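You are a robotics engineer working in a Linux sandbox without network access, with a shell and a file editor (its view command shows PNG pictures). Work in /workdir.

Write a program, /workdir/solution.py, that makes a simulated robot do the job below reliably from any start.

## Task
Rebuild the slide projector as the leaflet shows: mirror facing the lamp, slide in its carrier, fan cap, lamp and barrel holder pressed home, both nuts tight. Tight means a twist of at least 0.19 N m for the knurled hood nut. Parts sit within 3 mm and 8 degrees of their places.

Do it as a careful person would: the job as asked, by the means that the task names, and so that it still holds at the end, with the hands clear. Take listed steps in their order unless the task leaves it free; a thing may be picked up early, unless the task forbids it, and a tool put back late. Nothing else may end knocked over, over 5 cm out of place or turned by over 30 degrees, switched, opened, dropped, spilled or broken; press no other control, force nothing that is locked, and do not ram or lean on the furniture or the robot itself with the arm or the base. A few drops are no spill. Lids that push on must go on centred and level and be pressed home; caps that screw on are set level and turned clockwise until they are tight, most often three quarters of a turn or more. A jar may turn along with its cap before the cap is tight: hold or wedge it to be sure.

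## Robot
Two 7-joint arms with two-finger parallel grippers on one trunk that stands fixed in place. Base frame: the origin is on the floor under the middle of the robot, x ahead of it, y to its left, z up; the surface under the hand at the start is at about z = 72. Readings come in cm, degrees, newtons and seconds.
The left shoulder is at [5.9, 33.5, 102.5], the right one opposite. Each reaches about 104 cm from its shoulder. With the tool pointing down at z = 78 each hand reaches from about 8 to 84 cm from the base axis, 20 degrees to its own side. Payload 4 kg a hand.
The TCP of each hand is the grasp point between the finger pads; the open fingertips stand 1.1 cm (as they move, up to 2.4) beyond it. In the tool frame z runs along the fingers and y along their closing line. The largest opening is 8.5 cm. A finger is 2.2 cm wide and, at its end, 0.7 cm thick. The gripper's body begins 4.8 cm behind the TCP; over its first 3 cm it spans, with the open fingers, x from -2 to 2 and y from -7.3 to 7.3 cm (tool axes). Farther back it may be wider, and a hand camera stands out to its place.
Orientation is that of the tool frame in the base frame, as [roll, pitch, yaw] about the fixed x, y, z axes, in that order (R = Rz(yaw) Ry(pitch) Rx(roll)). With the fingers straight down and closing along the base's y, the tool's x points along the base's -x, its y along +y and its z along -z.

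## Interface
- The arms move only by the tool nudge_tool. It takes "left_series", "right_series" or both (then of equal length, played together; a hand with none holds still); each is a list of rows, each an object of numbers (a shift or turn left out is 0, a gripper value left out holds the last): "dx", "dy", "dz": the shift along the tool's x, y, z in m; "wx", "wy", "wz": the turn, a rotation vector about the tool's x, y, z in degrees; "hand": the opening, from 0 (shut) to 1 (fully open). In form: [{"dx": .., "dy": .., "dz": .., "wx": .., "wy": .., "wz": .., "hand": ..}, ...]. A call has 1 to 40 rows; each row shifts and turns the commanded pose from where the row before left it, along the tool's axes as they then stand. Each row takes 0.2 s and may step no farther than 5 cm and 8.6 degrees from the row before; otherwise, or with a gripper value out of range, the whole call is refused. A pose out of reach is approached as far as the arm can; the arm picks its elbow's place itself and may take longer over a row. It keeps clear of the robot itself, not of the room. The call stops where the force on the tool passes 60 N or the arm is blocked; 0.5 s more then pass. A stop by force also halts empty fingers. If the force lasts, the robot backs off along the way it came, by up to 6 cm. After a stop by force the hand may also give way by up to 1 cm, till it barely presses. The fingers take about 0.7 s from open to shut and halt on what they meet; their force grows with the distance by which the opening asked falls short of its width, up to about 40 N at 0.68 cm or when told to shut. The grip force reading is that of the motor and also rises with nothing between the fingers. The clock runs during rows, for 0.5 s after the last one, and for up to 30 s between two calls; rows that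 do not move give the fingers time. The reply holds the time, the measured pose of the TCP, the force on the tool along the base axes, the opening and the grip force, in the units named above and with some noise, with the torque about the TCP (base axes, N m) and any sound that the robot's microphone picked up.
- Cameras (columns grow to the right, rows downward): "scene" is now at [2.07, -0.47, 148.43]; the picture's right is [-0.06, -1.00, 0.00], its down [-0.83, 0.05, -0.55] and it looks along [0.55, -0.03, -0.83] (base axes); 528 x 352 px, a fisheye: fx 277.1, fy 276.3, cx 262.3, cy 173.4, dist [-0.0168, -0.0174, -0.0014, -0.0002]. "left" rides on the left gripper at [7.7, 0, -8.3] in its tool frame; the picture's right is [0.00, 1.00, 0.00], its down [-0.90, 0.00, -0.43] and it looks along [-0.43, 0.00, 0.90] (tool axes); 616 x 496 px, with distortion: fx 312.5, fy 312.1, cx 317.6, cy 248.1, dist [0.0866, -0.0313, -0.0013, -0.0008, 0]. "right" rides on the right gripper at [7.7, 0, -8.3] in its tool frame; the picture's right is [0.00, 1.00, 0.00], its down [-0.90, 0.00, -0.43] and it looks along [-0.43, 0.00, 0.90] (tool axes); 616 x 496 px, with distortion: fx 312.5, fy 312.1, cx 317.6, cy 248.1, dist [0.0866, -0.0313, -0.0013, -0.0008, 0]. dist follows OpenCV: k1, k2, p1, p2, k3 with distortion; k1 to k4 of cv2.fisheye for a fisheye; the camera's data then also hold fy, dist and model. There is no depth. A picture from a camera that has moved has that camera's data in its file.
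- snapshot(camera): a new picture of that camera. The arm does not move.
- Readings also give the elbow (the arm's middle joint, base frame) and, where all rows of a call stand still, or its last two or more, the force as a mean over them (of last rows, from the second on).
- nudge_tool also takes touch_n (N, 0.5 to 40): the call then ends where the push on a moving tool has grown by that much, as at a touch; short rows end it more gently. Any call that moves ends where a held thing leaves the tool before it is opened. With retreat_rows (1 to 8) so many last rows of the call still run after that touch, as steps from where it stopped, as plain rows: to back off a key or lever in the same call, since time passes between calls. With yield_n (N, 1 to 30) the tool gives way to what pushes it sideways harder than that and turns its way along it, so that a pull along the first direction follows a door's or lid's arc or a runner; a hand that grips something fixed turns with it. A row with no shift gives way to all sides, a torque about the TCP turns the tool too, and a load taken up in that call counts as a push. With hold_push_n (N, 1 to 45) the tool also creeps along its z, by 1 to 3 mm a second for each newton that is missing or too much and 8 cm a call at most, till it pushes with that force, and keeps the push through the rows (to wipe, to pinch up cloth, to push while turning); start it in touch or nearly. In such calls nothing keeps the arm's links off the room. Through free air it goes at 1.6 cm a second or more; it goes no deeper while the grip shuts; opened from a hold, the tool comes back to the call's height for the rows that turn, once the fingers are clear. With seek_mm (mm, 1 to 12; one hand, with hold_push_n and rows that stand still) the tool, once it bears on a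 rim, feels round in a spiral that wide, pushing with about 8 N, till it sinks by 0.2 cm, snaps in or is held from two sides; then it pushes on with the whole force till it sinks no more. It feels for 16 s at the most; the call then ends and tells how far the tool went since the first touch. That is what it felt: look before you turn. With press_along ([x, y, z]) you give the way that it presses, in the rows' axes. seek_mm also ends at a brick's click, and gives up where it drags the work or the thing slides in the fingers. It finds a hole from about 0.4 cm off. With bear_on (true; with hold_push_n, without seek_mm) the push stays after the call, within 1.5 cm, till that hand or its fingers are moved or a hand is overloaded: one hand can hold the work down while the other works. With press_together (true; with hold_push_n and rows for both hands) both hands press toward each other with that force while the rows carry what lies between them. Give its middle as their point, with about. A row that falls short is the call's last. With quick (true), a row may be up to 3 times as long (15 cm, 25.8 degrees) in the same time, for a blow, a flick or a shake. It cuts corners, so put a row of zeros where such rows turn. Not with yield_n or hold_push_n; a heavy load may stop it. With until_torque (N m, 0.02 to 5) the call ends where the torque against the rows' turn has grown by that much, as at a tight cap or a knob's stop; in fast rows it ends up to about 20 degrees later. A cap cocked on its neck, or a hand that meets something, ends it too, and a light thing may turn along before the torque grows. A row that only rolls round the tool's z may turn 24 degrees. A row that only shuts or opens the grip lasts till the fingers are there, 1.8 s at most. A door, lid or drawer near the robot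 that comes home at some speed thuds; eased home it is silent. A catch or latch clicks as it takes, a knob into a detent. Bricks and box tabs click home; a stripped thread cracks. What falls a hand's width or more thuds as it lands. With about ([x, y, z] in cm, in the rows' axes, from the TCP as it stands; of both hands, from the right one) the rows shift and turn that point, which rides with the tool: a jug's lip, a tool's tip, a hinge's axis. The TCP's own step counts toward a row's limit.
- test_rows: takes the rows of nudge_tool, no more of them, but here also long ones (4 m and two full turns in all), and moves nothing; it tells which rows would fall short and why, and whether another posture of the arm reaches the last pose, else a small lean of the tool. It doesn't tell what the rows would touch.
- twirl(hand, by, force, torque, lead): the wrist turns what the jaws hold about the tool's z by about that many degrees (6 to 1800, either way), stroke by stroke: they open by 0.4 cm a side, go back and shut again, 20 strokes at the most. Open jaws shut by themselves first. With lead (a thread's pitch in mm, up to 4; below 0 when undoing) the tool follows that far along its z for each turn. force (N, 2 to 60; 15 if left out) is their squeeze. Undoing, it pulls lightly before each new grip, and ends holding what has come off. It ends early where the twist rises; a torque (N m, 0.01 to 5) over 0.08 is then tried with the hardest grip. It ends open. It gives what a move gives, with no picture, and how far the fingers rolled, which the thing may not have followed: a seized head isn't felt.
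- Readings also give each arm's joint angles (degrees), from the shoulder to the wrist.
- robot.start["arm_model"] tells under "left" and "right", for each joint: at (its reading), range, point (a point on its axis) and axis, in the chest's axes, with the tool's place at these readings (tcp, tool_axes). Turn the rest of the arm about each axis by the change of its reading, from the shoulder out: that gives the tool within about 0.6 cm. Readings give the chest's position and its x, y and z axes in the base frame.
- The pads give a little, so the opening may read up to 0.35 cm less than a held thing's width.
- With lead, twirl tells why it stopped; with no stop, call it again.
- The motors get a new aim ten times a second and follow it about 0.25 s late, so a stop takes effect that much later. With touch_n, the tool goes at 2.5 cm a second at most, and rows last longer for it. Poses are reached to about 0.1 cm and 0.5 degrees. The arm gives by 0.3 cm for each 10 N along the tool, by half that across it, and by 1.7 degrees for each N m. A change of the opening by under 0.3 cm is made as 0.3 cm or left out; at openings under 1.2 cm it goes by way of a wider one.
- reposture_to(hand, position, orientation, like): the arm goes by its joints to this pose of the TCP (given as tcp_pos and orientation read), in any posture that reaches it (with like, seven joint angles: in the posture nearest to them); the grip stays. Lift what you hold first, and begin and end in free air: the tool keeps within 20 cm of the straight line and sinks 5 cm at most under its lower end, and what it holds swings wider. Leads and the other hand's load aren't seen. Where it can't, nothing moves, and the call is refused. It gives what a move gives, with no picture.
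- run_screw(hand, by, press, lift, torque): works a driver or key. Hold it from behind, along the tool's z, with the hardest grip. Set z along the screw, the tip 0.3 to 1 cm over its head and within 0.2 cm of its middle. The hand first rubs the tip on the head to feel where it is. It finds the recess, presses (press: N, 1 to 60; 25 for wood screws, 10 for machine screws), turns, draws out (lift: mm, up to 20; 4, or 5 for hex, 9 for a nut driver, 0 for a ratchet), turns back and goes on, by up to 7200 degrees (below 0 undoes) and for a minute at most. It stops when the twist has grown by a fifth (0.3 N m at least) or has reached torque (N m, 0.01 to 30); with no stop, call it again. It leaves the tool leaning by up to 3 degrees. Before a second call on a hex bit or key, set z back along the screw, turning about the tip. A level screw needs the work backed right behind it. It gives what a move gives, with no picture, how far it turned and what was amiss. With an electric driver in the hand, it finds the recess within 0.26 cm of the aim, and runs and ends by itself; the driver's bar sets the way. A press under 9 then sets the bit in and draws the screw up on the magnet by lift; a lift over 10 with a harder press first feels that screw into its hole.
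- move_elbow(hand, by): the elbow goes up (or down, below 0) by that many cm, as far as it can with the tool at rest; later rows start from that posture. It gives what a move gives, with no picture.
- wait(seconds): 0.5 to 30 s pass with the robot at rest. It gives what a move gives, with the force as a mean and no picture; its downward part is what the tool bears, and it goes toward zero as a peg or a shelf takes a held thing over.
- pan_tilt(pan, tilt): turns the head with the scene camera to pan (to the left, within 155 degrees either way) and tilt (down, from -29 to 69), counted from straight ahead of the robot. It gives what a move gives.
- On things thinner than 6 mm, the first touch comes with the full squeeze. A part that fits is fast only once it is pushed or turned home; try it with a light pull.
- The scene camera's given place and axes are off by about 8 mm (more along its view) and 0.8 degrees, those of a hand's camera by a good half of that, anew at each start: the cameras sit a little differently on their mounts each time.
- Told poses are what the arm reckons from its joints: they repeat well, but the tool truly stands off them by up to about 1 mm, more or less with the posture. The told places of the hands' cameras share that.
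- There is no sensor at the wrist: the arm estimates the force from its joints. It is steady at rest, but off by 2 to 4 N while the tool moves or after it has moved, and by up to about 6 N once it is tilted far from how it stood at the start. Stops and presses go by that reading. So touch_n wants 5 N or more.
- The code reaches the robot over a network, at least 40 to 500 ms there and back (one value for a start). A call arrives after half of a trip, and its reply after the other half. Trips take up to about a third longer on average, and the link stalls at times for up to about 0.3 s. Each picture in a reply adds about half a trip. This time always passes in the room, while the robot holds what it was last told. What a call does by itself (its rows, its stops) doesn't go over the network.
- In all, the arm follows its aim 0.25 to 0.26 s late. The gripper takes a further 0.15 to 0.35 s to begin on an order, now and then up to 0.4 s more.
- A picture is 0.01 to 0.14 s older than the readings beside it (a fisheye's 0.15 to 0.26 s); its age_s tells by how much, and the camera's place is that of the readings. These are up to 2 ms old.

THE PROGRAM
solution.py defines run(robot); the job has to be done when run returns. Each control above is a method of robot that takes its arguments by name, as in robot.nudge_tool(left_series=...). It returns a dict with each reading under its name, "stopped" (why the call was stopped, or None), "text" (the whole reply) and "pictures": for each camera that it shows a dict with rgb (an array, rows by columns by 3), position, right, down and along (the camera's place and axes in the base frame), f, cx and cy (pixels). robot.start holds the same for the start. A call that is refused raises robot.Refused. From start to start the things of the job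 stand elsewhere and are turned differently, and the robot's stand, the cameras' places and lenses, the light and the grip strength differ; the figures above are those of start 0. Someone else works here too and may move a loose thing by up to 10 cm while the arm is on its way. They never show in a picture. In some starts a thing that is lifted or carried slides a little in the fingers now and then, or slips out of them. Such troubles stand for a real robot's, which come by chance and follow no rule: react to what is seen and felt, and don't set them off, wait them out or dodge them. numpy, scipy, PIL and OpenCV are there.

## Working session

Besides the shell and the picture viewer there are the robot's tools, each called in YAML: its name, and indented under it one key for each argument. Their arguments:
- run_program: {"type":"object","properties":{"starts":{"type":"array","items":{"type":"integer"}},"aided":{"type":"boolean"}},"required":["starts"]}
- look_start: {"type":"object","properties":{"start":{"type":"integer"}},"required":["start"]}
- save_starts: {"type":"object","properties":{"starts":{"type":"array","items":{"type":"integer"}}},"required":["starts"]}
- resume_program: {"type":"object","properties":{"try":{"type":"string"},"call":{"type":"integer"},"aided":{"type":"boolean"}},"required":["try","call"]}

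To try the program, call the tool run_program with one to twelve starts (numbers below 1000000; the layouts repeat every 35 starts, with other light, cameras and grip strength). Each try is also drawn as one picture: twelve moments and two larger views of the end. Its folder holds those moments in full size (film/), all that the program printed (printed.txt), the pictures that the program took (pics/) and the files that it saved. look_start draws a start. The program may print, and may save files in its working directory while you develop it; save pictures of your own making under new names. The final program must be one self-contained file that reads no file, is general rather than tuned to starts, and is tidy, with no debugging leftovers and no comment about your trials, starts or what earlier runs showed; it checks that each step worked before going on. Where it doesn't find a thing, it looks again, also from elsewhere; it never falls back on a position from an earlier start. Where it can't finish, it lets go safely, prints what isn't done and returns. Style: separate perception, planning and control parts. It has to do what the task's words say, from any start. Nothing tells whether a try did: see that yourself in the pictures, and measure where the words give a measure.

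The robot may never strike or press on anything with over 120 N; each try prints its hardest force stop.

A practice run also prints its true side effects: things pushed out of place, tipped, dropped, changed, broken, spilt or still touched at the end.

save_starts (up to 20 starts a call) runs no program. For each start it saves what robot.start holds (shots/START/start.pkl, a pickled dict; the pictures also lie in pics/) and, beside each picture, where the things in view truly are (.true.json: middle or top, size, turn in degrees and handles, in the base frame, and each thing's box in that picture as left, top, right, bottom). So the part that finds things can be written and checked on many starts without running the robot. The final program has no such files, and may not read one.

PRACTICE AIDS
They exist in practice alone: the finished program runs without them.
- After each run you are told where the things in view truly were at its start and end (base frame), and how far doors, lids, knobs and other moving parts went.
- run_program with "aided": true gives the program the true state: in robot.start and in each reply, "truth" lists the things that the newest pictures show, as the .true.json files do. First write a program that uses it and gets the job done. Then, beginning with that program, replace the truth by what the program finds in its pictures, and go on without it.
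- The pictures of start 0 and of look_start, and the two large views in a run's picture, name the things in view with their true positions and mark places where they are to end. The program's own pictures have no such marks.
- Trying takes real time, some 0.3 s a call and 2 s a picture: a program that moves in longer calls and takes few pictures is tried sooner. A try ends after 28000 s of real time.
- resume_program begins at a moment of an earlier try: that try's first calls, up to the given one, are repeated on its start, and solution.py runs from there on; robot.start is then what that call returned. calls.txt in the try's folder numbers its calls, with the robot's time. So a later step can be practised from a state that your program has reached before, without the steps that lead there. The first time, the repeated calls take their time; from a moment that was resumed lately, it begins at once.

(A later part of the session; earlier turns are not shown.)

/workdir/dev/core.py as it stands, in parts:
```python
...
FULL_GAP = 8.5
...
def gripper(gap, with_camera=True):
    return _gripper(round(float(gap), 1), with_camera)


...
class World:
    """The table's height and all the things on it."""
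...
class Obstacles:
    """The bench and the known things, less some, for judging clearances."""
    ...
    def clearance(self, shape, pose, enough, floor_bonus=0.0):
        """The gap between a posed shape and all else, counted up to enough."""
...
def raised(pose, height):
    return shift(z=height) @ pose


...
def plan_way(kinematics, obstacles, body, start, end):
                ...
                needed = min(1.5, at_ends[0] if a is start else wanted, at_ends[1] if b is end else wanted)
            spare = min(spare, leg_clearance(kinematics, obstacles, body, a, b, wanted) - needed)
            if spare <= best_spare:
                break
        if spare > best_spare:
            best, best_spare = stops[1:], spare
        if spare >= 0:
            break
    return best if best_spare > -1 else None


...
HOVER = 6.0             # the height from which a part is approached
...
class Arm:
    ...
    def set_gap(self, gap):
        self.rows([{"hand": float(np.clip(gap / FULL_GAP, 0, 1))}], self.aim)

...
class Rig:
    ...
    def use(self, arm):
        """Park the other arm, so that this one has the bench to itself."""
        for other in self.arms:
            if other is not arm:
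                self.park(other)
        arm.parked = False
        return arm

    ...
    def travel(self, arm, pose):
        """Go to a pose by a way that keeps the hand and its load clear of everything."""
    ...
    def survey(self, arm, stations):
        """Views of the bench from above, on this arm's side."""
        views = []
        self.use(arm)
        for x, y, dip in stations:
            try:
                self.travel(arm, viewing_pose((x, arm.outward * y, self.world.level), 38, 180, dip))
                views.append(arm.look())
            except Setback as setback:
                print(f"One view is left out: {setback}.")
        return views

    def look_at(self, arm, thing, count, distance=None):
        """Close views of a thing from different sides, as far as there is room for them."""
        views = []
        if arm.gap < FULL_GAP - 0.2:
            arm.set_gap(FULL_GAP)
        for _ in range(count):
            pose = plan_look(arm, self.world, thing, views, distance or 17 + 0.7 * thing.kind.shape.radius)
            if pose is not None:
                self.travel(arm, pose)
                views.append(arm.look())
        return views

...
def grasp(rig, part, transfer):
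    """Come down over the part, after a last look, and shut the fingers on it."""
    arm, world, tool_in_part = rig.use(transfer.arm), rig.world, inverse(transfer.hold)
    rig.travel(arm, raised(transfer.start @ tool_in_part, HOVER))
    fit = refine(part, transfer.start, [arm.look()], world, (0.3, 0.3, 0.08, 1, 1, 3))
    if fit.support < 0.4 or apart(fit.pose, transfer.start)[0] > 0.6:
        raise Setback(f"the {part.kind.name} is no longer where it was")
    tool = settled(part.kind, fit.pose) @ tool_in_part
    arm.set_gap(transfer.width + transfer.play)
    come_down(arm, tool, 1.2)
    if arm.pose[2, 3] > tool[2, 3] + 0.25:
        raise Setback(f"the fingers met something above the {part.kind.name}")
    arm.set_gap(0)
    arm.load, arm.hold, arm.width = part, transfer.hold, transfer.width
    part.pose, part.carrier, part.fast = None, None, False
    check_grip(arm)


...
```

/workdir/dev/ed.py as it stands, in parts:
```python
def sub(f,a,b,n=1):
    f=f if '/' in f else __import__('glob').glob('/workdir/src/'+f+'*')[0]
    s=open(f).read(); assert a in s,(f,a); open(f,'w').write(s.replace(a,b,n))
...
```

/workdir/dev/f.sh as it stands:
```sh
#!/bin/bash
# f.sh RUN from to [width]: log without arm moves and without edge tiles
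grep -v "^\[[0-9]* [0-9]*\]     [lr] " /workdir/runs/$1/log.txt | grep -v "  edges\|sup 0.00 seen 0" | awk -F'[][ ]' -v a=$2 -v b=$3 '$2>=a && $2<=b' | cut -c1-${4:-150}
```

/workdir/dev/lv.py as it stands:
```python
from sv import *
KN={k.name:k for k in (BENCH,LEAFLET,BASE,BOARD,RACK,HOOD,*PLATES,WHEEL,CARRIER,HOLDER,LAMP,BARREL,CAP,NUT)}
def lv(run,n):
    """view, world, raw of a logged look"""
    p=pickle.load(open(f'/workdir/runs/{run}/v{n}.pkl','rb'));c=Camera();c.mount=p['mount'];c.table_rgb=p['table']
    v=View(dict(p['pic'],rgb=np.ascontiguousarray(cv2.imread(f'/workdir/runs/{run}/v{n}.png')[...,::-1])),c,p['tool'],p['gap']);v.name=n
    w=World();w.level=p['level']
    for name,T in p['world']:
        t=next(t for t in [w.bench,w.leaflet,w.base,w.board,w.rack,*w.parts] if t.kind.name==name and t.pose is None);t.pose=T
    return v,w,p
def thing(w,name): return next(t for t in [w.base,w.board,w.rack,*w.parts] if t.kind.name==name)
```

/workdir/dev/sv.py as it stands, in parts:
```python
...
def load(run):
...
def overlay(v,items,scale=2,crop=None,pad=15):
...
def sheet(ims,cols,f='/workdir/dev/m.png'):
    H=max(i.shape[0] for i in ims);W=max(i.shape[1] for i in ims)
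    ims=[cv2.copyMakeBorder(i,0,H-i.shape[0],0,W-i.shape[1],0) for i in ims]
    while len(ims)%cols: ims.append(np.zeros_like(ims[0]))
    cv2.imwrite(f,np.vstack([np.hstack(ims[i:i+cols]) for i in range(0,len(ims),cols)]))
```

```bash
cd /workdir && dev/f.sh 039_start19 869 900 | head -30; grep "^\[\(88[0-9]\) .*     [lr] " runs/039_start19/log.txt | cut -c1-200; sed -n '/^def gripper/,/^def /p' src/20_shapes.py; cat src/70_arm.py
```

```text
[869 1881] == hood nut real 1602
[876 1896]   refine [873, 876] sup 0.74 seen 483 col 0.18 ft 1.0 m 0.45 [-0.01  0.08 -0.02 -1.54  0.92  1.01]
[876 1896]   near sup 0.74 seen 482 col 0.18 ft 1.0 m 0.45 [40.25 -7.42 73.28 -2.53 91.01 -1.14]
[876 1896]  located hood nut [40.25 -7.42 73.27 -2.17 89.97 -0.37] off goal [-21.91 -10.18 -10.3 ] 89.9 
[876 1896]  plan False ('right', np.float64(3.3), np.float64(2.4), 'lean 15 cam +0.3 hd -179', 'lean 26 cam -0.4 hd -90')
[876 1896]  - grasp
[879 1912]   refine [879] sup 0.62 seen 265 col 0.21 ft 1.0 m 0.36 [-0.03 -0.02 -0.01  0.   -0.07 -0.63]
[886 1922]   hand v886 sup 0.61 seen 337 col 0.00 ft 1.0 m 0.26 [-0.02 -0.   -0.02  0.    0.02 -0.01] 
[886 1922]  - set_down
[887 1930] !! SETBACK the hood nut slipped from the fingers
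[887 1930]  - clear_hand
[889 1932] == hood nut real 1633
[896 1940]   refine [893, 896] sup 0.00 seen 485 col -0.97 ft 1.0 m 0.00 [-0.03  0.1  -0.02  0.15 -0.1  -0.03]
[880 1914]     r nudge_ 1  d [0.01 0.   0.01] miss [ 0.02  0.01  0.04 -0.12  0.2   0.02] F [-0.2  1.8 -1.2] gap 3.59 
[881 1917]     r nudge_ 4 {'touch_n': 12} d [-0.08 -0.02 -4.86] miss [-0.04  0.03 -0.01 -0.22 -0.19  0.18] F [-0.9  0.   2.1] gap 3.59 
[882 1918]     r nudge_ 5 {'touch_n': 7} d [-0.03  0.   -1.16] miss [-0.07  0.03  0.03 -0.22 -0.19  0.18] F [-0.8  1.7  1. ] gap 3.59 
[883 1920]     r nudge_ 1  d [0.   0.   0.01] miss [-0.07  0.03  0.04 -0.22 -0.19  0.18] F [-0.7  1.7  1. ] gap 2.32 
[884 1922]     r nudge_ 3 {'touch_n': 14} d [ 0.02 -0.02  4.  ] miss [-0.05  0.01  0.04 -0.22 -0.19  0.18] F [-0.2  0.8 -2.5] gap 2.32 
[887 1930]     r repost 0  d [-5.21  3.51  0.29] miss [ -4.36   4.11   0.43  -6.97 -28.01 144.91] F [-0.9  0.  -0.1] gap 0.0 the held thing left the tool; the commanded pose is now the 
[888 1931]     r nudge_ 1  d [0.   0.01 0.01] miss [0.   0.01 0.01 0.   0.   0.  ] F [-0.8  0.2 -0.1] gap 3.08  heard=thud
[889 1932]     r nudge_ 3  d [-0.04 -0.07  4.02] miss [-0.04 -0.06  0.03  0.08 -0.05  0.1 ] F [ 0.   0.4 -0.5] gap 3.08 
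def gripper(gap, with_camera=True):
    return _gripper(round(float(gap), 1), with_camera)


OPEN_PADS = Shape(pad_solids(8.51), 0.2)
OPEN_HAND = Shape(hand_solids(8.51), 1.0)


@dataclass(frozen=True)
class Pinch:
    """A way to hold a part: across an axis of that width, at one of some points."""
    across: tuple
    width: float
    points: tuple
    cost: float = 0.0


@dataclass(frozen=True, eq=False)
class Kind:
    """What is known of a thing beforehand."""
    name: str
    shape: Shape
    mark: str = None            # the colour by which it is looked for
    downs: tuple = (-Z,)        # its own directions that may point down when it lies still
    folds: int = 1              # it is the same after a turn of 360 / folds degrees about its z
    pinches: tuple = ()
    rolls: bool = False         # it is round about its z, or nearly
    tips: tuple = ()            # more directions that may point down when it is let go: it then tips upright

    @cached_property
    def alike(self):
        return [turn(Z, 360 * k / self.folds) for k in range(self.folds)]


ROUND = 24
MAKESHIFT = 40      # the cost of a grasp that is only good enough to get a part out of a tight spot


def on_axis(*heights):


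# ======================================================================================
# Control: one arm
# ======================================================================================

ROW_NAMES = ("dx", "dy", "dz", "wx", "wy", "wz")


class Setback(Exception):
    """Something did not go as planned; the step can be tried afresh."""


class Arm:
    """Turns poses into the robot's calls and keeps the latest readings."""

    def __init__(self, robot, side):
        self.robot, self.side, self.reply = robot, side, robot.start
        chest = pose_of(robot.start["chest position"], np.transpose(robot.start["chest axes"]))
        self.kinematics = Kinematics(robot.start["arm_model"][side], chest)
        self.outward = np.sign(self.kinematics.points[1, 1])
        self.camera = Camera()
        self.aim = self.pose        # the commanded pose, to which rows add
        self.parked = False
        self.load = None            # the thing in the fingers
        self.hold = None            # its pose in the tool's frame
        self.width = None           # its width between the pads

    def reading(self, name):
        return np.array(self.reply[f"{self.side}_{name}"], float)

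    @property
    def pose(self):
        rotation = Rotation.from_euler("xyz", self.reading("orientation"), degrees=True)
        return pose_of(self.reading("tcp_pos"), rotation.as_matrix())

    @property
    def joints(self):
        return self.reading("joint angles")

    @property
    def gap(self):
        return float(self.reading("finger_gap"))

    @property
    def stopped(self):
        return self.reply.get("stopped")

    @property
    def holding(self):
        return self.load is not None and abs(self.gap - self.width + 0.1) < 0.5

    @property
    def body(self):
        """The hand and what it holds, in the tool's frame."""
        hand = gripper(self.gap)
        return Shape(hand.solids + moved(self.hold, self.load.kind.shape.solids), 1.0) if self.load else hand

    def call(self, control, aim, **arguments):
        """Run a control; the robot drops its commanded pose where it did not get there."""
        try:
            self.reply = getattr(self.robot, control)(**arguments)
        except self.robot.Refused as refusal:
            raise Setback(f"the robot refused a move ({refusal})") from refusal
        arrived = aim is not None and not self.stopped and np.all(np.less(apart(aim, self.pose), (0.35, 1.2)))
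        self.aim = aim if arrived else self.pose
        return arrived

    def rows(self, rows, aim, **options):
        return self.call("nudge_tool", aim, **{f"{self.side}_series": rows}, **options)

    def rows_to(self, pose, step):
        """The rows of a straight line to a pose, step cm each."""
        distance, angle = apart(self.aim, pose)
        count = int(np.clip(np.ceil(max(distance / step, angle / 7)), 1, 40))
        poses = between(self.aim, pose, np.linspace(0, 1, count + 1))
        moves = [inverse(before) @ after for before, after in zip(poses, poses[1:])]
        return [dict(zip(ROW_NAMES, np.r_[move[:3, 3] / 100, rotation_vector(move)].tolist())) for move in moves]

    def straight(self, pose, step=4.0, **options):
        """Go in a straight line; tells if it arrived."""
        return self.rows(self.rows_to(pose, step), pose, **options)

    def go(self, pose, joints):
        """Go to a pose in free air: by a straight line if it is near, else by the joints, at need in two halves."""
        near = abs(joints - self.joints).max() <= SMALL_MOVE
        if near and self.straight(pose):
            return True
        if near and self.stopped:
            return False
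        orientation = Rotation.from_matrix(pose[:3, :3]).as_euler("xyz", degrees=True)
        try:
            return self.call("reposture_to", pose, hand=self.side, position=pose[:3, 3].tolist(),
                             orientation=orientation.tolist(), like=joints.tolist())
        except Setback:
            if near:
                return False
        halfway = (self.joints + joints) / 2
        return self.go(self.kinematics.forward(halfway)[0], halfway) and self.go(pose, joints)

    def set_gap(self, gap):
        self.rows([{"hand": float(np.clip(gap / FULL_GAP, 0, 1))}], self.aim)

    def look(self):
        """A picture from this hand's camera, once the arm has come to rest."""
        self.rows([{}], self.aim)
        return View(self.robot.snapshot(camera=self.side)["pictures"][self.side], self.camera, self.pose, self.gap)
```

```bash
cd /workdir && cat src/60_grasps.py
```

```text
# ======================================================================================
# Planning: grasps and transfers
# ======================================================================================

# Where on the pad a part may be taken: sideways, behind the tip, and the cost of that.
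PAD_SPOTS = ((0, 1.1, 0.0), (0, 0.55, 0.4), (0.62, 0.48, 0.9), (-0.62, 0.48, 0.9),
             *[(x, 0.3, MAKESHIFT) for x in (0, 0.62, -0.62)])
PICK_PLAY, RELEASE_PLAY, TIGHT_PLAY = 1.2, 0.7, 0.5     # how much wider than the part the fingers open
HOVER = 6.0             # the height from which a part is approached
DRAG = 4.0              # how far a part that cannot be grasped is drawn along
HANDY = 11.0            # transfers that cost more are worth a regrasp


@dataclass
class Transfer:
    """One hand takes a part up and puts it down; hold is the part's pose in the tool's frame."""
    arm: object
    hold: np.ndarray
    width: float
    play: float
    start: np.ndarray
    goal: np.ndarray
    cost: float


@lru_cache(maxsize=None)
def grasps_of(kind):
    """Tool poses in the part's frame, with their widths and costs."""
    tools, widths, costs = [], [], []
    for pinch, flip in product(kind.pinches, (1,) if kind.folds % 2 == 0 else (1, -1)):
        y = flip * np.asarray(pinch.across)
        for z in rotations(y, np.arange(0, 360, 15)) @ (X if y[2] else -Z):
            for (rank, point), (x, depth, cost) in product(enumerate(pinch.points), PAD_SPOTS):
                pads = pose_of(point, np.column_stack([np.cross(y, z), y, z]))
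                tools.append(pads @ shift(-x, 0, depth - fingertip(pinch.width)))
                end_on = unit(apply(tools[-1], CAMERA_IN_TOOL[:3, 3]) - kind.shape.middle)[2]
                widths.append(pinch.width)
                costs.append(pinch.cost + cost + 0.3 * rank + 10 * max(end_on - 0.82, 0))
    return np.array(tools), np.array(widths), np.array(costs)


def leaning_costs(tools, widths, level):
    """The cost of tilting the tool; it may neither point up nor dig its pads into the table."""
    lean = np.degrees(np.arccos(np.clip(-tools[..., 2, 2], -1, 1)))
    corners = (tools[..., 2, 3] + tools[..., 2, 2] * (fingertip(widths) - 0.48) - 0.62 * abs(tools[..., 2, 0])
               - abs(tools[..., 2, 1]) * (widths / 2 + 1) - 0.48)
    costs = lean / 30 + (lean / 60) ** 2 + (lean / 65) ** 6 + (tools[..., 2, 1] / 0.25) ** 2
    return np.where((lean < 76) & (corners > level + 0.05), costs, np.inf)


class Station:
    """The ways in which a hand can stand at a part that has a certain pose."""

    def __init__(self, arms, kind, pose, obstacles, play, coaxial=False, room=0.15):
        tools, self.widths, _ = grasps_of(kind)
        self.arms, self.obstacles, self.play, self.room = arms, obstacles, play, room
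        self.poses = pose @ np.array(kind.alike)
        self.tools = self.poses @ tools[:, None]
        self.costs = leaning_costs(self.tools, self.widths[:, None], obstacles.level)
        self.costs += 4 * obstacles.balked_at(self.tools)
        if coaxial:
            self.costs[(tools[:, 2, 2] > -0.999) | tools[:, :2, 3].round(2).any(1)] = np.inf
        self.at_least = self.costs.min(1)       # for each grasp; it grows as more is worked out
        self.crowding, self.offers = lru_cache(maxsize=None)(self.crowding), lru_cache(maxsize=None)(self.offers)

    def tilt_from(self, other):
        """By how much the part has to be tilted to stand as at the other station."""
        return angle_between(self.poses[:, 2, :3], other.poses[0, 2, :3]).min()

    def crowding(self, grasp, member):
        """The cost of the least clearance as the hand comes down or goes up."""
        tool, width, least = self.tools[grasp, member], self.widths[grasp], 0.8
        for gap, height in ((width + self.play, 0), (width, 0), *product([width + self.play], (1.5, 3, 4.5, HOVER))):
            least = self.obstacles.clearance(gripper(gap), raised(tool, height), least, floor_bonus=0.3)
            if least < self.room:
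                return np.inf
        return 6 * (0.8 - least) ** 2 + 300 * max(0.15 - least, 0)

    def offer(self, arm, grasp):
        """The cost of the cheapest of the part's alike poses for this arm and grasp, and that pose."""
        members = np.flatnonzero(np.isfinite(self.costs[grasp]))
        tools = self.tools[grasp, members]
        joints, costs = arm.kinematics.solve(np.vstack([tools, raised(tools, HOVER + 2)]))
        smooth = np.ptp(joints.reshape(2, -1, 7), axis=0).max(1) < 45
        costs = np.where(smooth, self.costs[grasp, members] + costs.reshape(2, -1).max(0), np.inf)
        costs += (np.maximum(-arm.outward * tools[:, 1, 3], 0) / 20) ** 2 + 0.3 * arm.parked
        best = (np.inf, 0)
        for k in costs.argsort():
            if costs[k] < best[0]:
                best = min(best, (costs[k] + self.crowding(grasp, members[k]), members[k]))
        return best[0], self.poses[best[1]]

    def offers(self, grasp):
        offers = [self.offer(arm, grasp) for arm in self.arms]
        self.at_least[grasp] = min(cost for cost, _ in offers)
        return offers


@lru_cache(maxsize=None)
def fits_hand(kind, grasp):
    """Whether the pads alone meet the part."""
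    tools, widths, _ = grasps_of(kind)
    return gripper(widths[grasp] + 0.5).gap_to(apply(inverse(tools[grasp]), kind.shape.cloud), 0.2) > 0.12


def cheapest_transfer(kind, source, target, bound=MAKESHIFT):
    """The handiest way to take the part from one station to another, if one costs under the bound."""
    tools, widths, costs = grasps_of(kind)
    at_least = costs + source.at_least + target.at_least
    best = None
    for grasp in at_least.argsort():
        if at_least[grasp] + 0.3 > bound:
            break
        if not fits_hand(kind, grasp) or min(cost for cost, _ in source.offers(grasp)) == np.inf:
            continue
        for arm, (picking, start), (placing, goal) in zip(source.arms, source.offers(grasp), target.offers(grasp)):
            if costs[grasp] + picking + placing < bound:
                bound = costs[grasp] + picking + placing
                best = Transfer(arm, inverse(tools[grasp]), widths[grasp], source.play, start, goal, bound)
    return best


def free_places(world, without, count):
    """Roomy places on the table that are easy to reach."""
    ground = np.dstack([BENCH_GRID, np.full(BENCH_GRID.shape[:2], world.level + 0.5)])
    to_kits = BENCH.shape.distance(apply(inverse(world.bench.pose), ground.reshape(-1, 3)))
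    on_kits = to_kits.reshape(ground.shape[:2]) < 0.2
    free = (relief(world, without) < world.level + 0.1) & ~on_kits & (ground[..., 0] > 28)
    room = CELL * cv2.distanceTransform(np.uint8(free), cv2.DIST_L2, 5)
    appeal = np.minimum(room, 5 + room / 2) - 0.15 * np.linalg.norm(BENCH_GRID - (52, 0), axis=2) - 20 * (room < 5)
    places = []
    for _ in range(count):
        places.append(np.r_[BENCH_GRID.reshape(-1, 2)[appeal.argmax()], world.level])
        appeal[np.linalg.norm(BENCH_GRID - places[-1][:2], axis=2) < 18] = -np.inf
    return places


def lying_at(kind, rotation, place):
    """The pose of a part that rests, so turned, with its middle over a place."""
    pose = shift(*place) @ pose_of(rotation=rotation[:3, :3]) @ shift(*-kind.shape.middle)
    return raised(pose, place[2] - apply(pose, kind.shape.corners)[:, 2].min())


def landing_pose(kind, pose, world):
    """Where a part that falls straight down from this pose first touches something."""
    obstacles = Obstacles(world)
    while obstacles.clearance(kind.shape, pose, 0.3) >= 0.3:
        pose = raised(pose, -0.25)
    return pose


def resting_poses(part, world):
    """The poses in which the part can be left on a free piece of the table."""
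    kind, obstacles = part.kind, Obstacles(world, [part])
    poses = [lying_at(kind, turn(Z, yaw) @ upright(down), place)
             for place, down in product(free_places(world, [part], 2), kind.downs + kind.tips)
             for yaw in ((0,) if kind.folds > 2 and abs(down[2]) > 0.999 else (0, 180, 90, 270, 45, 135, 225, 315))]
    return [pose for pose in poses if obstacles.clearance(kind.shape, pose, 1, floor_bonus=2) >= 1]


def plan_transfer(arms, world, part, goal, coaxial):
    """The transfer to the goal or, where that is awkward, to a pose on the table that is better to start from.

    Returns the transfer, or None, and whether it ends at the goal.
    """
    kind, obstacles = part.kind, Obstacles(world, [part])
    source = Station(arms, kind, part.pose, obstacles, PICK_PLAY)
    target = Station(arms, kind, goal, obstacles, RELEASE_PLAY, coaxial)
    direct = best = cheapest_transfer(kind, source, target)
    if direct and direct.cost <= HANDY:
        return direct, True
    bound = (direct.cost if direct else MAKESHIFT) - 3
    stopovers = [Station(arms, kind, rest, obstacles, PICK_PLAY) for rest in resting_poses(part, world)]
    for stopover in stopovers:
        second = cheapest_transfer(kind, stopover, target, min(bound, HANDY))
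        first = second and cheapest_transfer(kind, source, stopover, min((bound - second.cost) / 0.5, MAKESHIFT))
        if first:
            best, bound = first, second.cost + 0.5 * first.cost - 0.5
            if max(first.cost, second.cost) < HANDY:
                break
    if best is None:
        nearer = [stopover for stopover in stopovers if stopover.tilt_from(target) < source.tilt_from(target) + 10]
        nearer.sort(key=lambda stopover: round(stopover.tilt_from(target)))
        best = next(filter(None, (cheapest_transfer(kind, source, stopover) for stopover in nearer)), None)
    return best, best is direct


def plan_aside(arms, world, part, cramped):
    """A transfer to a free piece of the table, or None; if cramped, any grasp that barely fits will do."""
    kind, obstacles = part.kind, Obstacles(world, [part])
    play, room, bound = (TIGHT_PLAY, -0.05, 4 * MAKESHIFT) if cramped else (PICK_PLAY, 0.15, MAKESHIFT)
    source = Station(arms, kind, part.pose, obstacles, play, room=room)
    stopovers = [Station(arms, kind, rest, obstacles, PICK_PLAY) for rest in resting_poses(part, world)]
    stopovers.sort(key=lambda stopover: round(stopover.tilt_from(source) / 30))
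    return next(filter(None, (cheapest_transfer(kind, source, stopover, bound) for stopover in stopovers)), None)


def plan_drag(arm, world, part):
    """The pose in which the shut fingertips touch the part's top and the shift that draws it into the open, or None."""
    shape, obstacles = part.kind.shape, Obstacles(world, [part])
    points = apply(part.pose, shape.cloud)
    walls = obstacles.points[obstacles.points[:, 2] > points[:, 2].min() + 0.3]

    def room(way):
        gaps = [shape.gap_to(apply(inverse(shift(*share * way) @ part.pose), walls), 4) for share in (0.1, 0.3, 0.6, 1)]
        return sum(gaps) + 10 * min(gaps)

    def fits(tool, way):
        moves = (*np.outer((0, 0.3, 0.6, 1), way), 2 * Z, 4 * Z)
        return all(obstacles.clearance(gripper(0), shift(*move) @ tool, 0.1, floor_bonus=0.6) >= 0.1 for move in moves)

    for way in sorted(DRAG * rotations(Z, np.arange(0, 360, 20)) @ X, key=room, reverse=True)[:6]:
        tools, costs = [], []
        for off_centre, lean, yaw in product((0, 0.25, 0.5), (0, 15, 30, 45), range(0, 360, 30)):
            spot = (part.middle + off_centre * shape.radius * unit(way))[:2]
            beside = np.linalg.norm(points[:, :2] - spot, axis=1)
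            attitude = turn(unit(np.cross(Z, way)), lean) @ turn(Z, yaw) @ turn(X, 180)
            top = points[beside < beside.min() + 0.6, 2].max()
            tools.append(shift(*spot, top) @ attitude @ shift(z=-fingertip(0)))
            costs.append(4 * off_centre + lean / 15 + 4 * obstacles.balked_at(tools[-1]))
        tool = handiest(arm, np.array(tools), np.array(costs), lambda tool: fits(tool, way))
        if tool is not None:
            return tool, way
    return None


def trial_shifts(tool):
    """The small shifts by which to aim anew when a part catches on a rim; the likeliest first."""
    along_pads, across_pads = unit(np.cross(tool[:3, 1], Z)), tool[:3, 1] * (1, 1, 0)
    counts = np.array(list(product((0, 1, -1, 2, -2), (0, 1, -1))))
    return 0.13 * counts[np.argsort(counts ** 2 @ (1, 1.6), kind="stable")] @ (along_pads, across_pads)


def plan_rest(arm, world):
    """A pose in which the part, as it is held, can be left on the table; failing that, one just over it."""
    kind, obstacles = arm.load.kind, Obstacles(world)
    rests = np.reshape([rest @ alike for rest in resting_poses(arm.load, world) for alike in kind.alike], (-1, 4, 4))
    tools, hand = rests @ inverse(arm.hold), gripper(arm.width + RELEASE_PLAY)
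    tool = handiest(arm, tools, leaning_costs(tools, arm.width, world.level),
                    lambda pose: obstacles.clearance(hand, pose, 0.2, floor_bonus=0.3) >= 0.2)
    if tool is None:
        tool = pose_of(free_places(world, [], 1)[0], arm.pose[:3, :3])
        tool = raised(tool, world.level - apply(tool, arm.body.corners)[:, 2].min())
    return tool @ arm.hold
```

```bash
cd /workdir && echo "--22"; dev/f.sh 039_start22 588 690 | grep -v "near sup 0.[0-3]" | head -24; grep "     [lr] " runs/039_start22/log.txt | awk '{ if (match($0,/F \[[^]]*\]/)) {s=substr($0,RSTART+3,RLENGTH-4); split(s,a," "); if (a[1]*a[1]+a[2]*a[2]+a[3]*a[3]>100) print}}' | grep -v "hold_push\|twirl" | cut -c1-170; echo "--11";  dev/f.sh 039_start11 300 385 | grep -v "near sup 0.[0-3]" | head -24; echo "--4";  dev/f.sh 039_start4 1134 1215 | grep -v "near sup 0.[0-3]" | head -20
```

```text
--22
[588 1291] MISCHIEF drop hood nut [-5.1 -3.1 16.1]
[590 1294] !! SETBACK the hood nut is not in the fingers
[590 1294]  - clear_hand
[592 1296] == hood nut real 1285
[599 1306]   refine [596, 599] sup 0.07 seen 437 col -0.92 ft 1.0 m 0.00 [  0.3   -0.06  -0.55   0.82 -14.91  -0.11]
[599 1306]   near sup 0.53 seen 19 col 0.56 ft 1.0 m 0.14 [ 56.43 -41.62  74.13  56.53  74.92 -58.03]
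[599 1306]   near sup 0.61 seen 38 col -0.03 ft 0.4 m 0.05 [ 49.27 -27.01  71.99  -2.35   2.14   0.03]
[599 1306]   leaning hood nut sup 0.75 seen 15 col 0.58 ft 1.0 m 0.16
[599 1306]   leaning hood nut sup 0.60 seen 38 col -0.02 ft 0.6 m 0.07
[599 1306]  search hood nut sup 0.53 seen 19 col 0.56 ft 1.0 m 0.14 [ 56.43 -41.62  74.13  56.53  74.92 -58.03]
[624 1349]   leaning hood nut sup 0.70 seen 217 col 0.15 ft 0.9 m 0.33
[624 1349]  search hood nut sup 0.62 seen 177 col 0.16 ft 1.0 m 0.30 [ 60.39  -1.73  85.8   39.59  41.27 -83.09]
[631 1391]   refine [628, 631] sup 0.42 seen 478 col -0.08 ft 1.0 m 0.15 [-0.02  0.   -0.01  1.19  0.04  0.94]
[631 1391]   near sup 0.54 seen 439 col 0.16 ft 0.9 m 0.27 [ 59.55  -4.3   84.79  38.04  41.71 -95.15]
[631 1391]   leaning hood nut sup 0.61 seen 491 col 0.12 ft 1.0 m 0.33
[631 1391]   near sup 0.46 seen 112 col -0.03 ft 0.8 m 0.11 [ 48.86 -26.43  71.81   5.41  -0.13   0.11]
[631 1391]   near sup 0.52 seen 107 col 0.11 ft 1.0 m 0.20 [ 62.59  10.89  72.56 -47.08  36.88 109.2 ]
[631 1391]   near sup 0.67 seen 241 col 0.15 ft 0.4 m 0.14 [ 58.92  -5.57  84.02  39.14  39.37 -83.12]
[631 1391]   leaning hood nut sup 0.60 seen 13 col 0.15 ft 0.8 m 0.06
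[631 1391]   leaning hood nut sup 0.60 seen 118 col 0.15 ft 0.5 m 0.14
[631 1391]  search hood nut sup 0.52 seen 107 col 0.11 ft 1.0 m 0.20 [ 62.59  10.89  72.56 -47.08  36.88 109.2 ]
[668 1464]   leaning hood nut sup 0.61 seen 203 col 0.20 ft 0.8 m 0.25
[668 1464]  search hood nut sup 0.49 seen 188 col 0.19 ft 0.7 m 0.18 [ 48.14 -27.2   72.96 -52.37  27.01 125.1 ]
[674 1504]   refine [671, 674] sup 0.39 seen 371 col 0.14 ft 0.8 m 0.16 [-0.24  0.11 -0.36  4.95  7.95 -1.01]
[111 245]     r nudge_ 5 {'touch_n': 25} d [ 0.01  0.01 -0.04] miss [ 0.01  0.01  0.37 -0.04 -0.14 -0.  ] F [-5.7 -2.8 17.8] gap 1.57 
[112 246]     r nudge_ 1  d [ 0.01  0.   -0.01] miss [ 0.01  0.   -0.01  0.    0.    0.  ] F [-5.6 -2.7 17.6] gap 1.57 
[233 520]     l nudge_ 10 {'touch_n': 25} d [-0.01 -0.04 -0.45] miss [-0.01 -0.04  0.46 -0.35 -0.4   0.2 ] F [-7.7  2.3 21.9] gap 2.27  heard=snap
[234 521]     l nudge_ 1  d [0. 0. 0.] miss [0. 0. 0. 0. 0. 0.] F [-7.7  2.2 21.8] gap 2.27 
[280 598]     l nudge_ 1  d [0. 0. 0.] miss [0. 0. 0. 0. 0. 0.] F [-3.9  6.2 14. ] gap 5.0 
--11
[300 593] MISCHIEF drop mirror [ 0.9 -1.9 11.1]
[302 596] !! SETBACK the mirror is not in the fingers
[302 596]  - clear_hand
[304 598] == mirror real 487
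[311 615]   refine [308, 311] sup 0.15 seen 1029 col -0.55 ft 1.0 m 0.00 [-0.4  -0.03  0.18 -5.14 -4.26 -4.39]
[311 615]  rack mirror sup 0.22 seen 28 col -0.39 ft 1.0 m 0.01
[311 615]   leaning mirror sup 0.69 seen 197 col -0.01 ft 1.0 m 0.26
[311 615]  search mirror sup 0.28 seen 241 col 0.01 ft 1.0 m 0.11 [ 68.14 -21.83  72.34 -64.99 -71.21 -67.7 ]
[336 661]  search mirror sup 0.56 seen 521 col 0.47 ft 1.0 m 0.48 [62.53 35.59 74.49  4.35  4.17 -0.25]
[343 680]   refine [340, 343] sup 0.23 seen 898 col 0.26 ft 1.0 m 0.17 [ 0.1   0.12  0.25  0.92 11.89 -1.59]
[343 680]  search mirror sup 0.31 seen 866 col 0.17 ft 1.0 m 0.19 [64.32 36.47 74.68  1.51 10.04  5.88]
[380 746]  search mirror sup 0.15 seen 186 col 0.60 ft 1.0 m 0.12 [ 91.34 -34.41  74.49  -0.06   0.79 -13.82]
[380 746] !! SETBACK the mirror is not to be found
[380 746]  - clear_hand
[381 778] == mirror real 688
--4
[1134 2759] MISCHIEF drop lens barrel [13.7 -2.3 10.8]
[1136 2762] !! SETBACK the lens barrel is not in the fingers
[1136 2762]  - clear_hand
[1138 2764] == lens barrel real 2285
[1145 2775]   refine [1142, 1145] sup 0.15 seen 1172 col -0.84 ft 1.0 m 0.00 [ -0.14  -0.19  -0.46 -12.61   0.03   1.5 ]
[1170 2815]  search lens barrel sup 0.23 seen 312 col 0.23 ft 0.6 m 0.08 [ 94.52 -23.23  73.05 -53.02  68.63  62.25]
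[1207 2894]  search lens barrel sup 0.25 seen 307 col 0.38 ft 0.9 m 0.17 [ 94.78 -23.05  73.51 -59.94  64.14  70.14]
[1214 2938]   refine [1211, 1214] sup 0.22 seen 784 col -0.09 ft 1.0 m 0.08 [-0.04 -0.27  0.09 -2.8  -0.1   3.89]
[1214 2938]  search lens barrel sup 0.15 seen 173 col 0.37 ft 1.0 m 0.10 [ 99.36 -41.86  73.76  50.46  72.84 -55.61]
[1214 2938] !! SETBACK the lens barrel is not to be found
[1214 2938]  - clear_hand
[1215 2951] == lens barrel real 2518
```

```bash
cd /workdir/dev && cat > t31.py <<'E'
from lv import *
ims=[]
for r,n in (('039_start22',596),('039_start22',631),('039_start11',308),('039_start11',311),('039_start4',1142),('039_start4',1145)):
    v,w,p=lv(r,n)
    ims.append(overlay(v,[],scale=1))
sheet(ims,2)
E
python3 t31.py
```

```text
(no output)
```

View /workdir/dev/m.png

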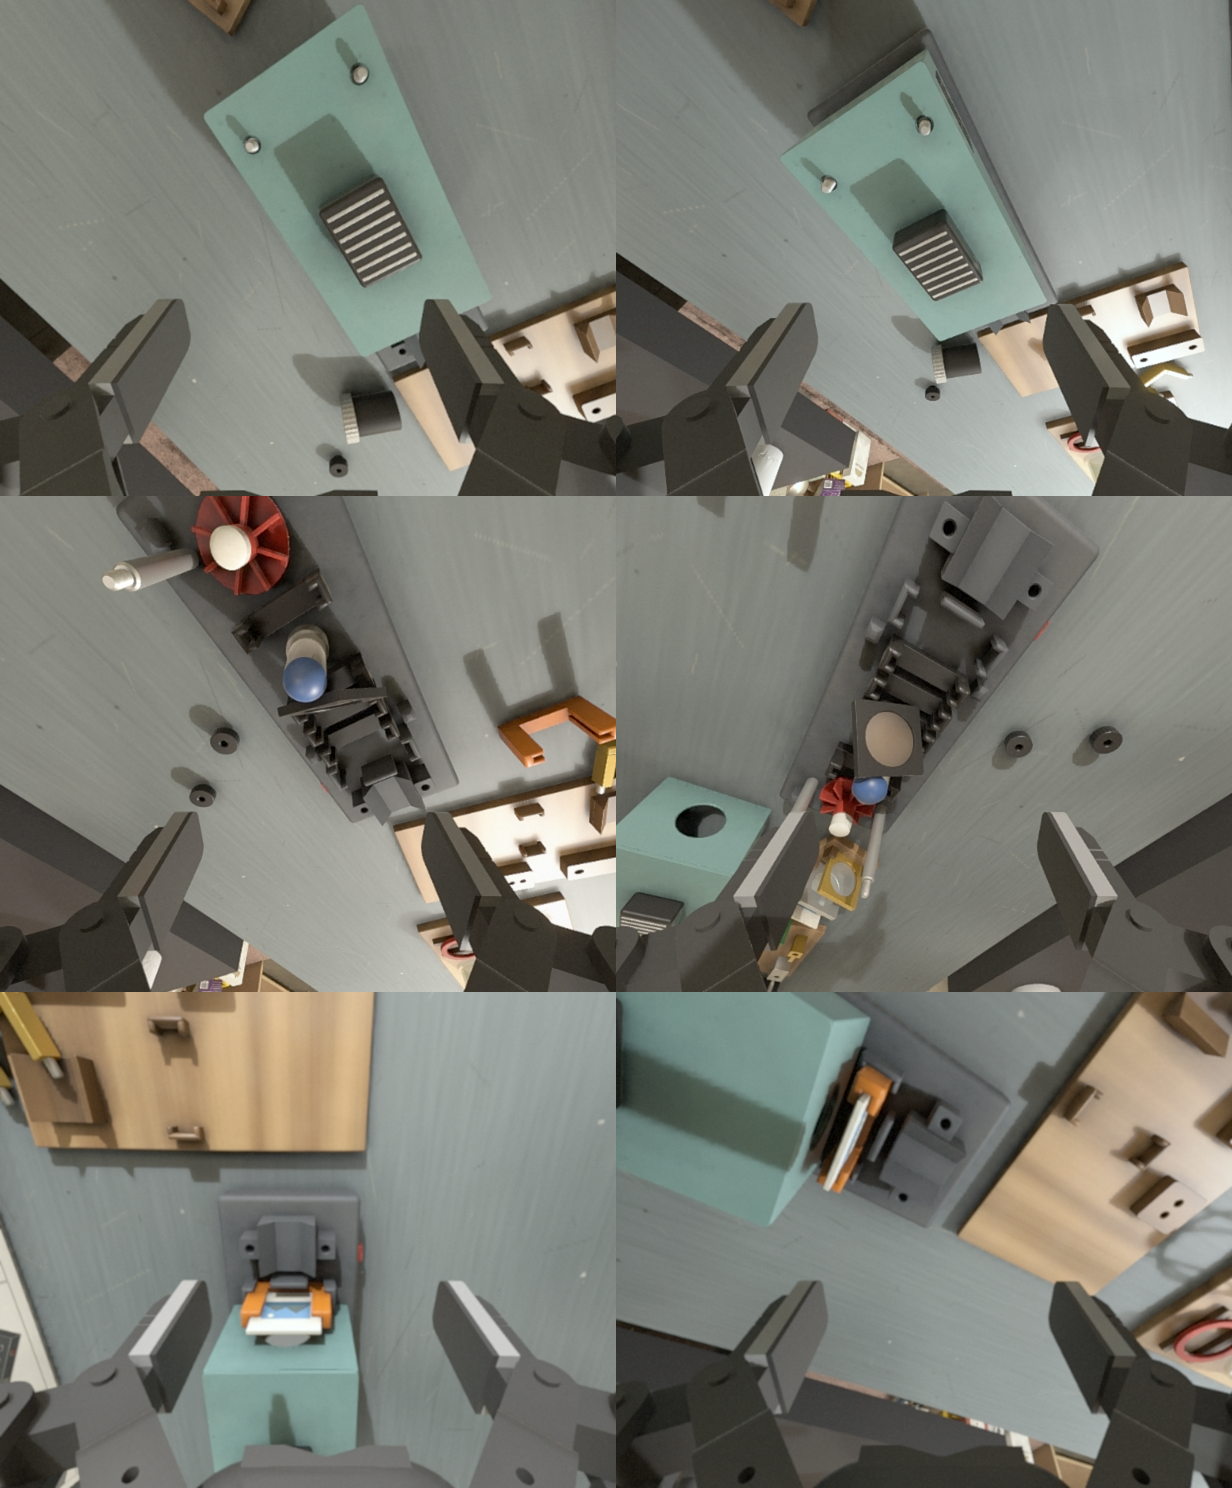

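```bash
cd /workdir/dev && cat > t31.py <<'E'
from lv import *
def ns(run,a,b): return sorted(n for n in (int(f.split('/v')[-1][:-4]) for f in glob.glob(f'/workdir/runs/{run}/v*.pkl')) if a<n<=b)
ims=[]
for n in ns('039_start22',0,27)[4:8]+ns('039_start22',599,624):
    v,w,p=lv('039_start22',n);im=overlay(v,[],scale=1);ims.append(cv2.resize(im,None,fx=0.66,fy=0.66,interpolation=cv2.INTER_AREA))
sheet(ims,4)
import shutil;shutil.copy('m.png','m1.png')
ims=[]
for n in ns('039_start4',1145,1170):
    v,w,p=lv('039_start4',n);im=overlay(v,[],scale=1);ims.append(cv2.resize(im,None,fx=0.66,fy=0.66,interpolation=cv2.INTER_AREA))
sheet(ims,4)
E
python3 t31.py
```

```text
(no output)
```

View /workdir/dev/m1.png

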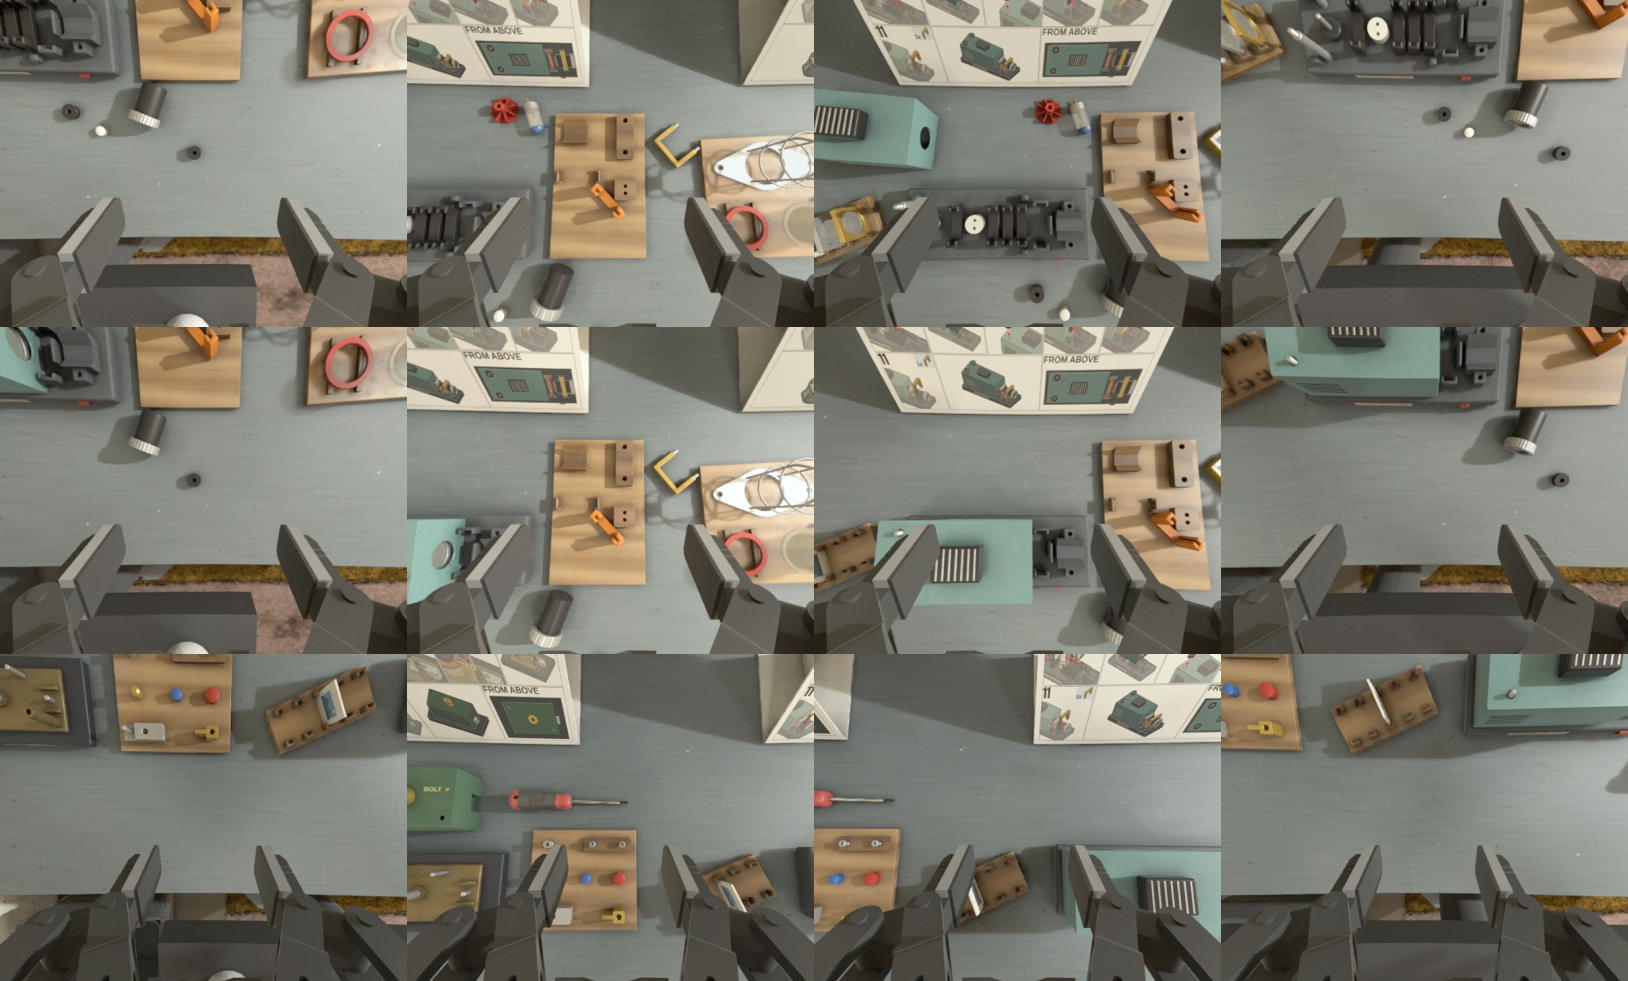

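View /workdir/dev/m.png

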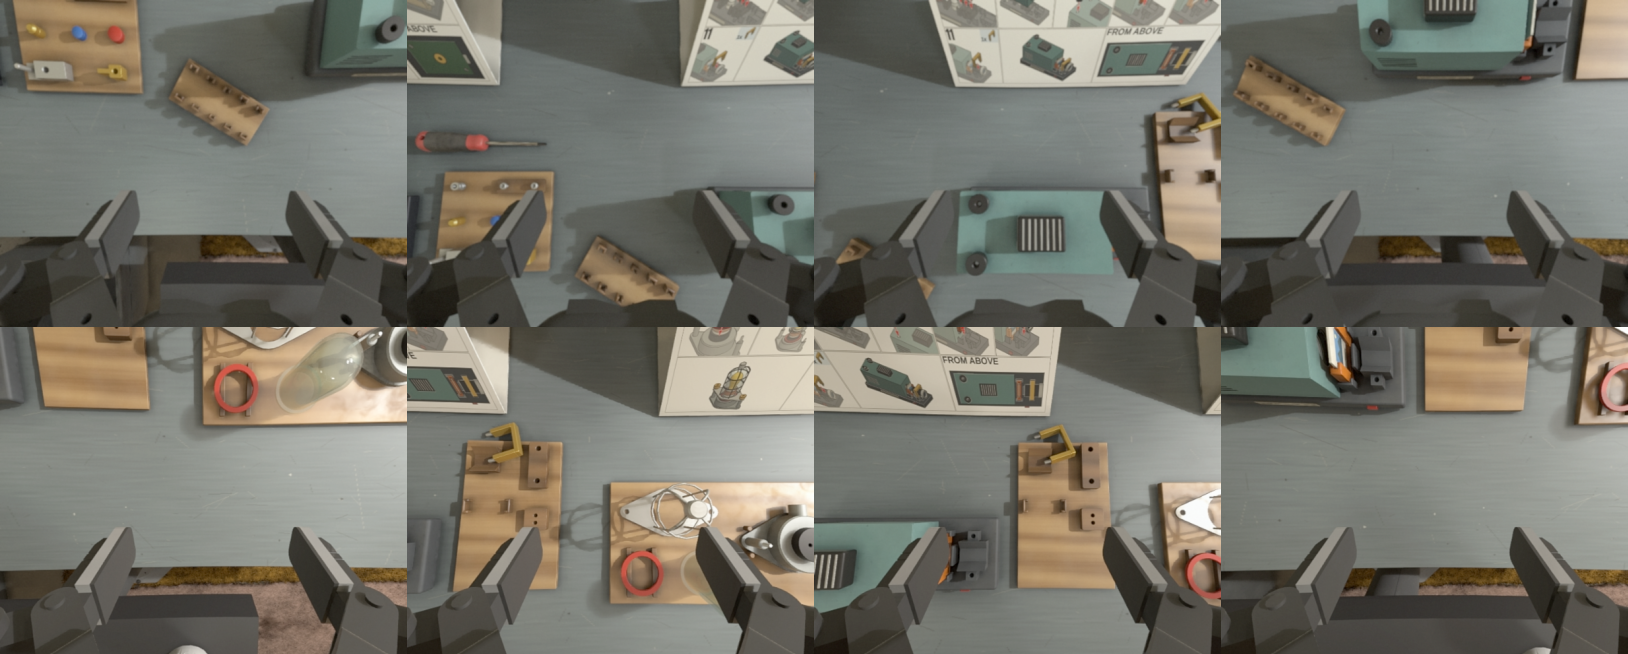

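```bash
cd /workdir/dev && cat > e6.py <<'E'
from ed import *
sub('80','''    rig.travel(arm, raised(transfer.start @ tool_in_part, HOVER))
''','''    hover = raised(transfer.start @ tool_in_part, HOVER)
    if Obstacles(world).clearance(arm.body, hover, 1.5) < 1.5:
        arm.set_gap(transfer.width + transfer.play)
    rig.travel(arm, hover)
''')
sub('55','''    return best if best_spare > -1 else None''','''    return best if best_spare > -1 and at_ends[1] > -0.5 else None''')
sub('70','''    def look(self):''','''    def open(self):
        if self.gap < FULL_GAP - 0.2:
            self.set_gap(FULL_GAP)

    def look(self):''')
sub('75','''        if arm.gap < FULL_GAP - 0.2:
            arm.set_gap(FULL_GAP)
''','''        arm.open()
''')
sub('75','''        views = []
        self.use(arm)
        for x, y, dip''','''        views = []
        self.use(arm).open()
        for x, y, dip''')
E
python3 e6.py && cd .. && awk 'length>120{print FILENAME": "FNR}' src/*.py; dev/build.sh dev/dbg.py; grep -n "def gap_to" -A14 src/10_geometry.py; grep -n "def distance" -A10 src/10_geometry.py
cd dev && cat > t35.py <<'E'
# how near does the open hand come to things at the hover poses of earlier natural runs?
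from lv import *
import re
out=[]
for f in sorted(glob.glob('/workdir/runs/036*/log.txt')+glob.glob('/workdir/runs/030*/log.txt')+glob.glob('/workdir/runs/029*/log.txt')):
    run=f.split('/')[-2]
    for m in re.finditer(r'refine \[(\d+)\]',open(f).read()):
        p=pickle.load(open(f'/workdir/runs/{run}/v{m.group(1)}.pkl','rb'))
        w=World();w.level=p['level']
        for name,T in p['world']:
            t=next(t for t in [w.bench,w.leaflet,w.base,w.board,w.rack,*w.parts] if t.kind.name==name and t.pose is None);t.pose=T
        out.append((round(Obstacles(w).clearance(gripper(p['gap']),p['tool'],3),2),run,m.group(1)))
print(len(out),sorted(out)[:14])
E
python3 t35.py
```

```text
145:    def gap_to(self, points, enough):
146-        """The least distance of any of the points, counted up to enough."""
147-        points = points[(abs(points - self.middle) < self.half_size + enough).all(1)]
148-        for solid in self.solids:
149-            near = points[((points > solid.low - max(enough, 0)) & (points < solid.high + max(enough, 0))).all(1)]
150-            if len(near):
151-                enough = min(enough, (near @ solid.planes[:, :3].T + solid.planes[:, 3]).max(1).min())
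152-        return enough
153-
154-    def hides(self, eye, points, margin):
155-        """Whether the shape, grown by margin, stands between the eye and each point."""
156-        normals = self.planes[:, :3].astype(np.float32)
157-        at_eye = (normals @ eye + self.planes[:, 3] - margin).astype(np.float32)
158-        slope = (points - eye).astype(np.float32) @ normals.T
159-        slope[slope == 0] = 1e-9
142:    def distance(self, points):
143-        return self.depths(points).min(1)
144-
145-    def gap_to(self, points, enough):
146-        """The least distance of any of the points, counted up to enough."""
147-        points = points[(abs(points - self.middle) < self.half_size + enough).all(1)]
148-        for solid in self.solids:
149-            near = points[((points > solid.low - max(enough, 0)) & (points < solid.high + max(enough, 0))).all(1)]
150-            if len(near):
151-                enough = min(enough, (near @ solid.planes[:, :3].T + solid.planes[:, 3]).max(1).min())
152-        return enough
597 [(np.float64(-0.45), '029_start139', '683'), (np.float64(0.45), '030_start154', '469'), (np.float64(0.87), '030_start151', '142'), (np.float64(0.87), '030_start155', '92'), (np.float64(0.9), '030_start150', '98'), (np.float64(0.95), '030_start149', '714'), (np.float64(1.15), '029_start140', '602'), (np.float64(1.24), '029_start139', '142'), (np.float64(1.26), '030_start154', '573'), (np.float64(1.29), '029_start144', '58'), (np.float64(1.33), '036_start167', '423'), (np.float64(1.35), '029_start137', '419'), (np.float64(1.48), '030_start150', '147'), (np.float64(1.48), '036_start159', '485')]
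```

```bash
cd /workdir && sed -i 's/if Obstacles(world).clearance(arm.body, hover, 1.5) < 1.5:/if Obstacles(world).clearance(arm.body, hover, 1) < 1:/' src/80_hands.py && dev/build.sh dev/dbg.py && grep -c MISCHIEF solution.py; cp -r src dev/src_040
```

```text
0
```

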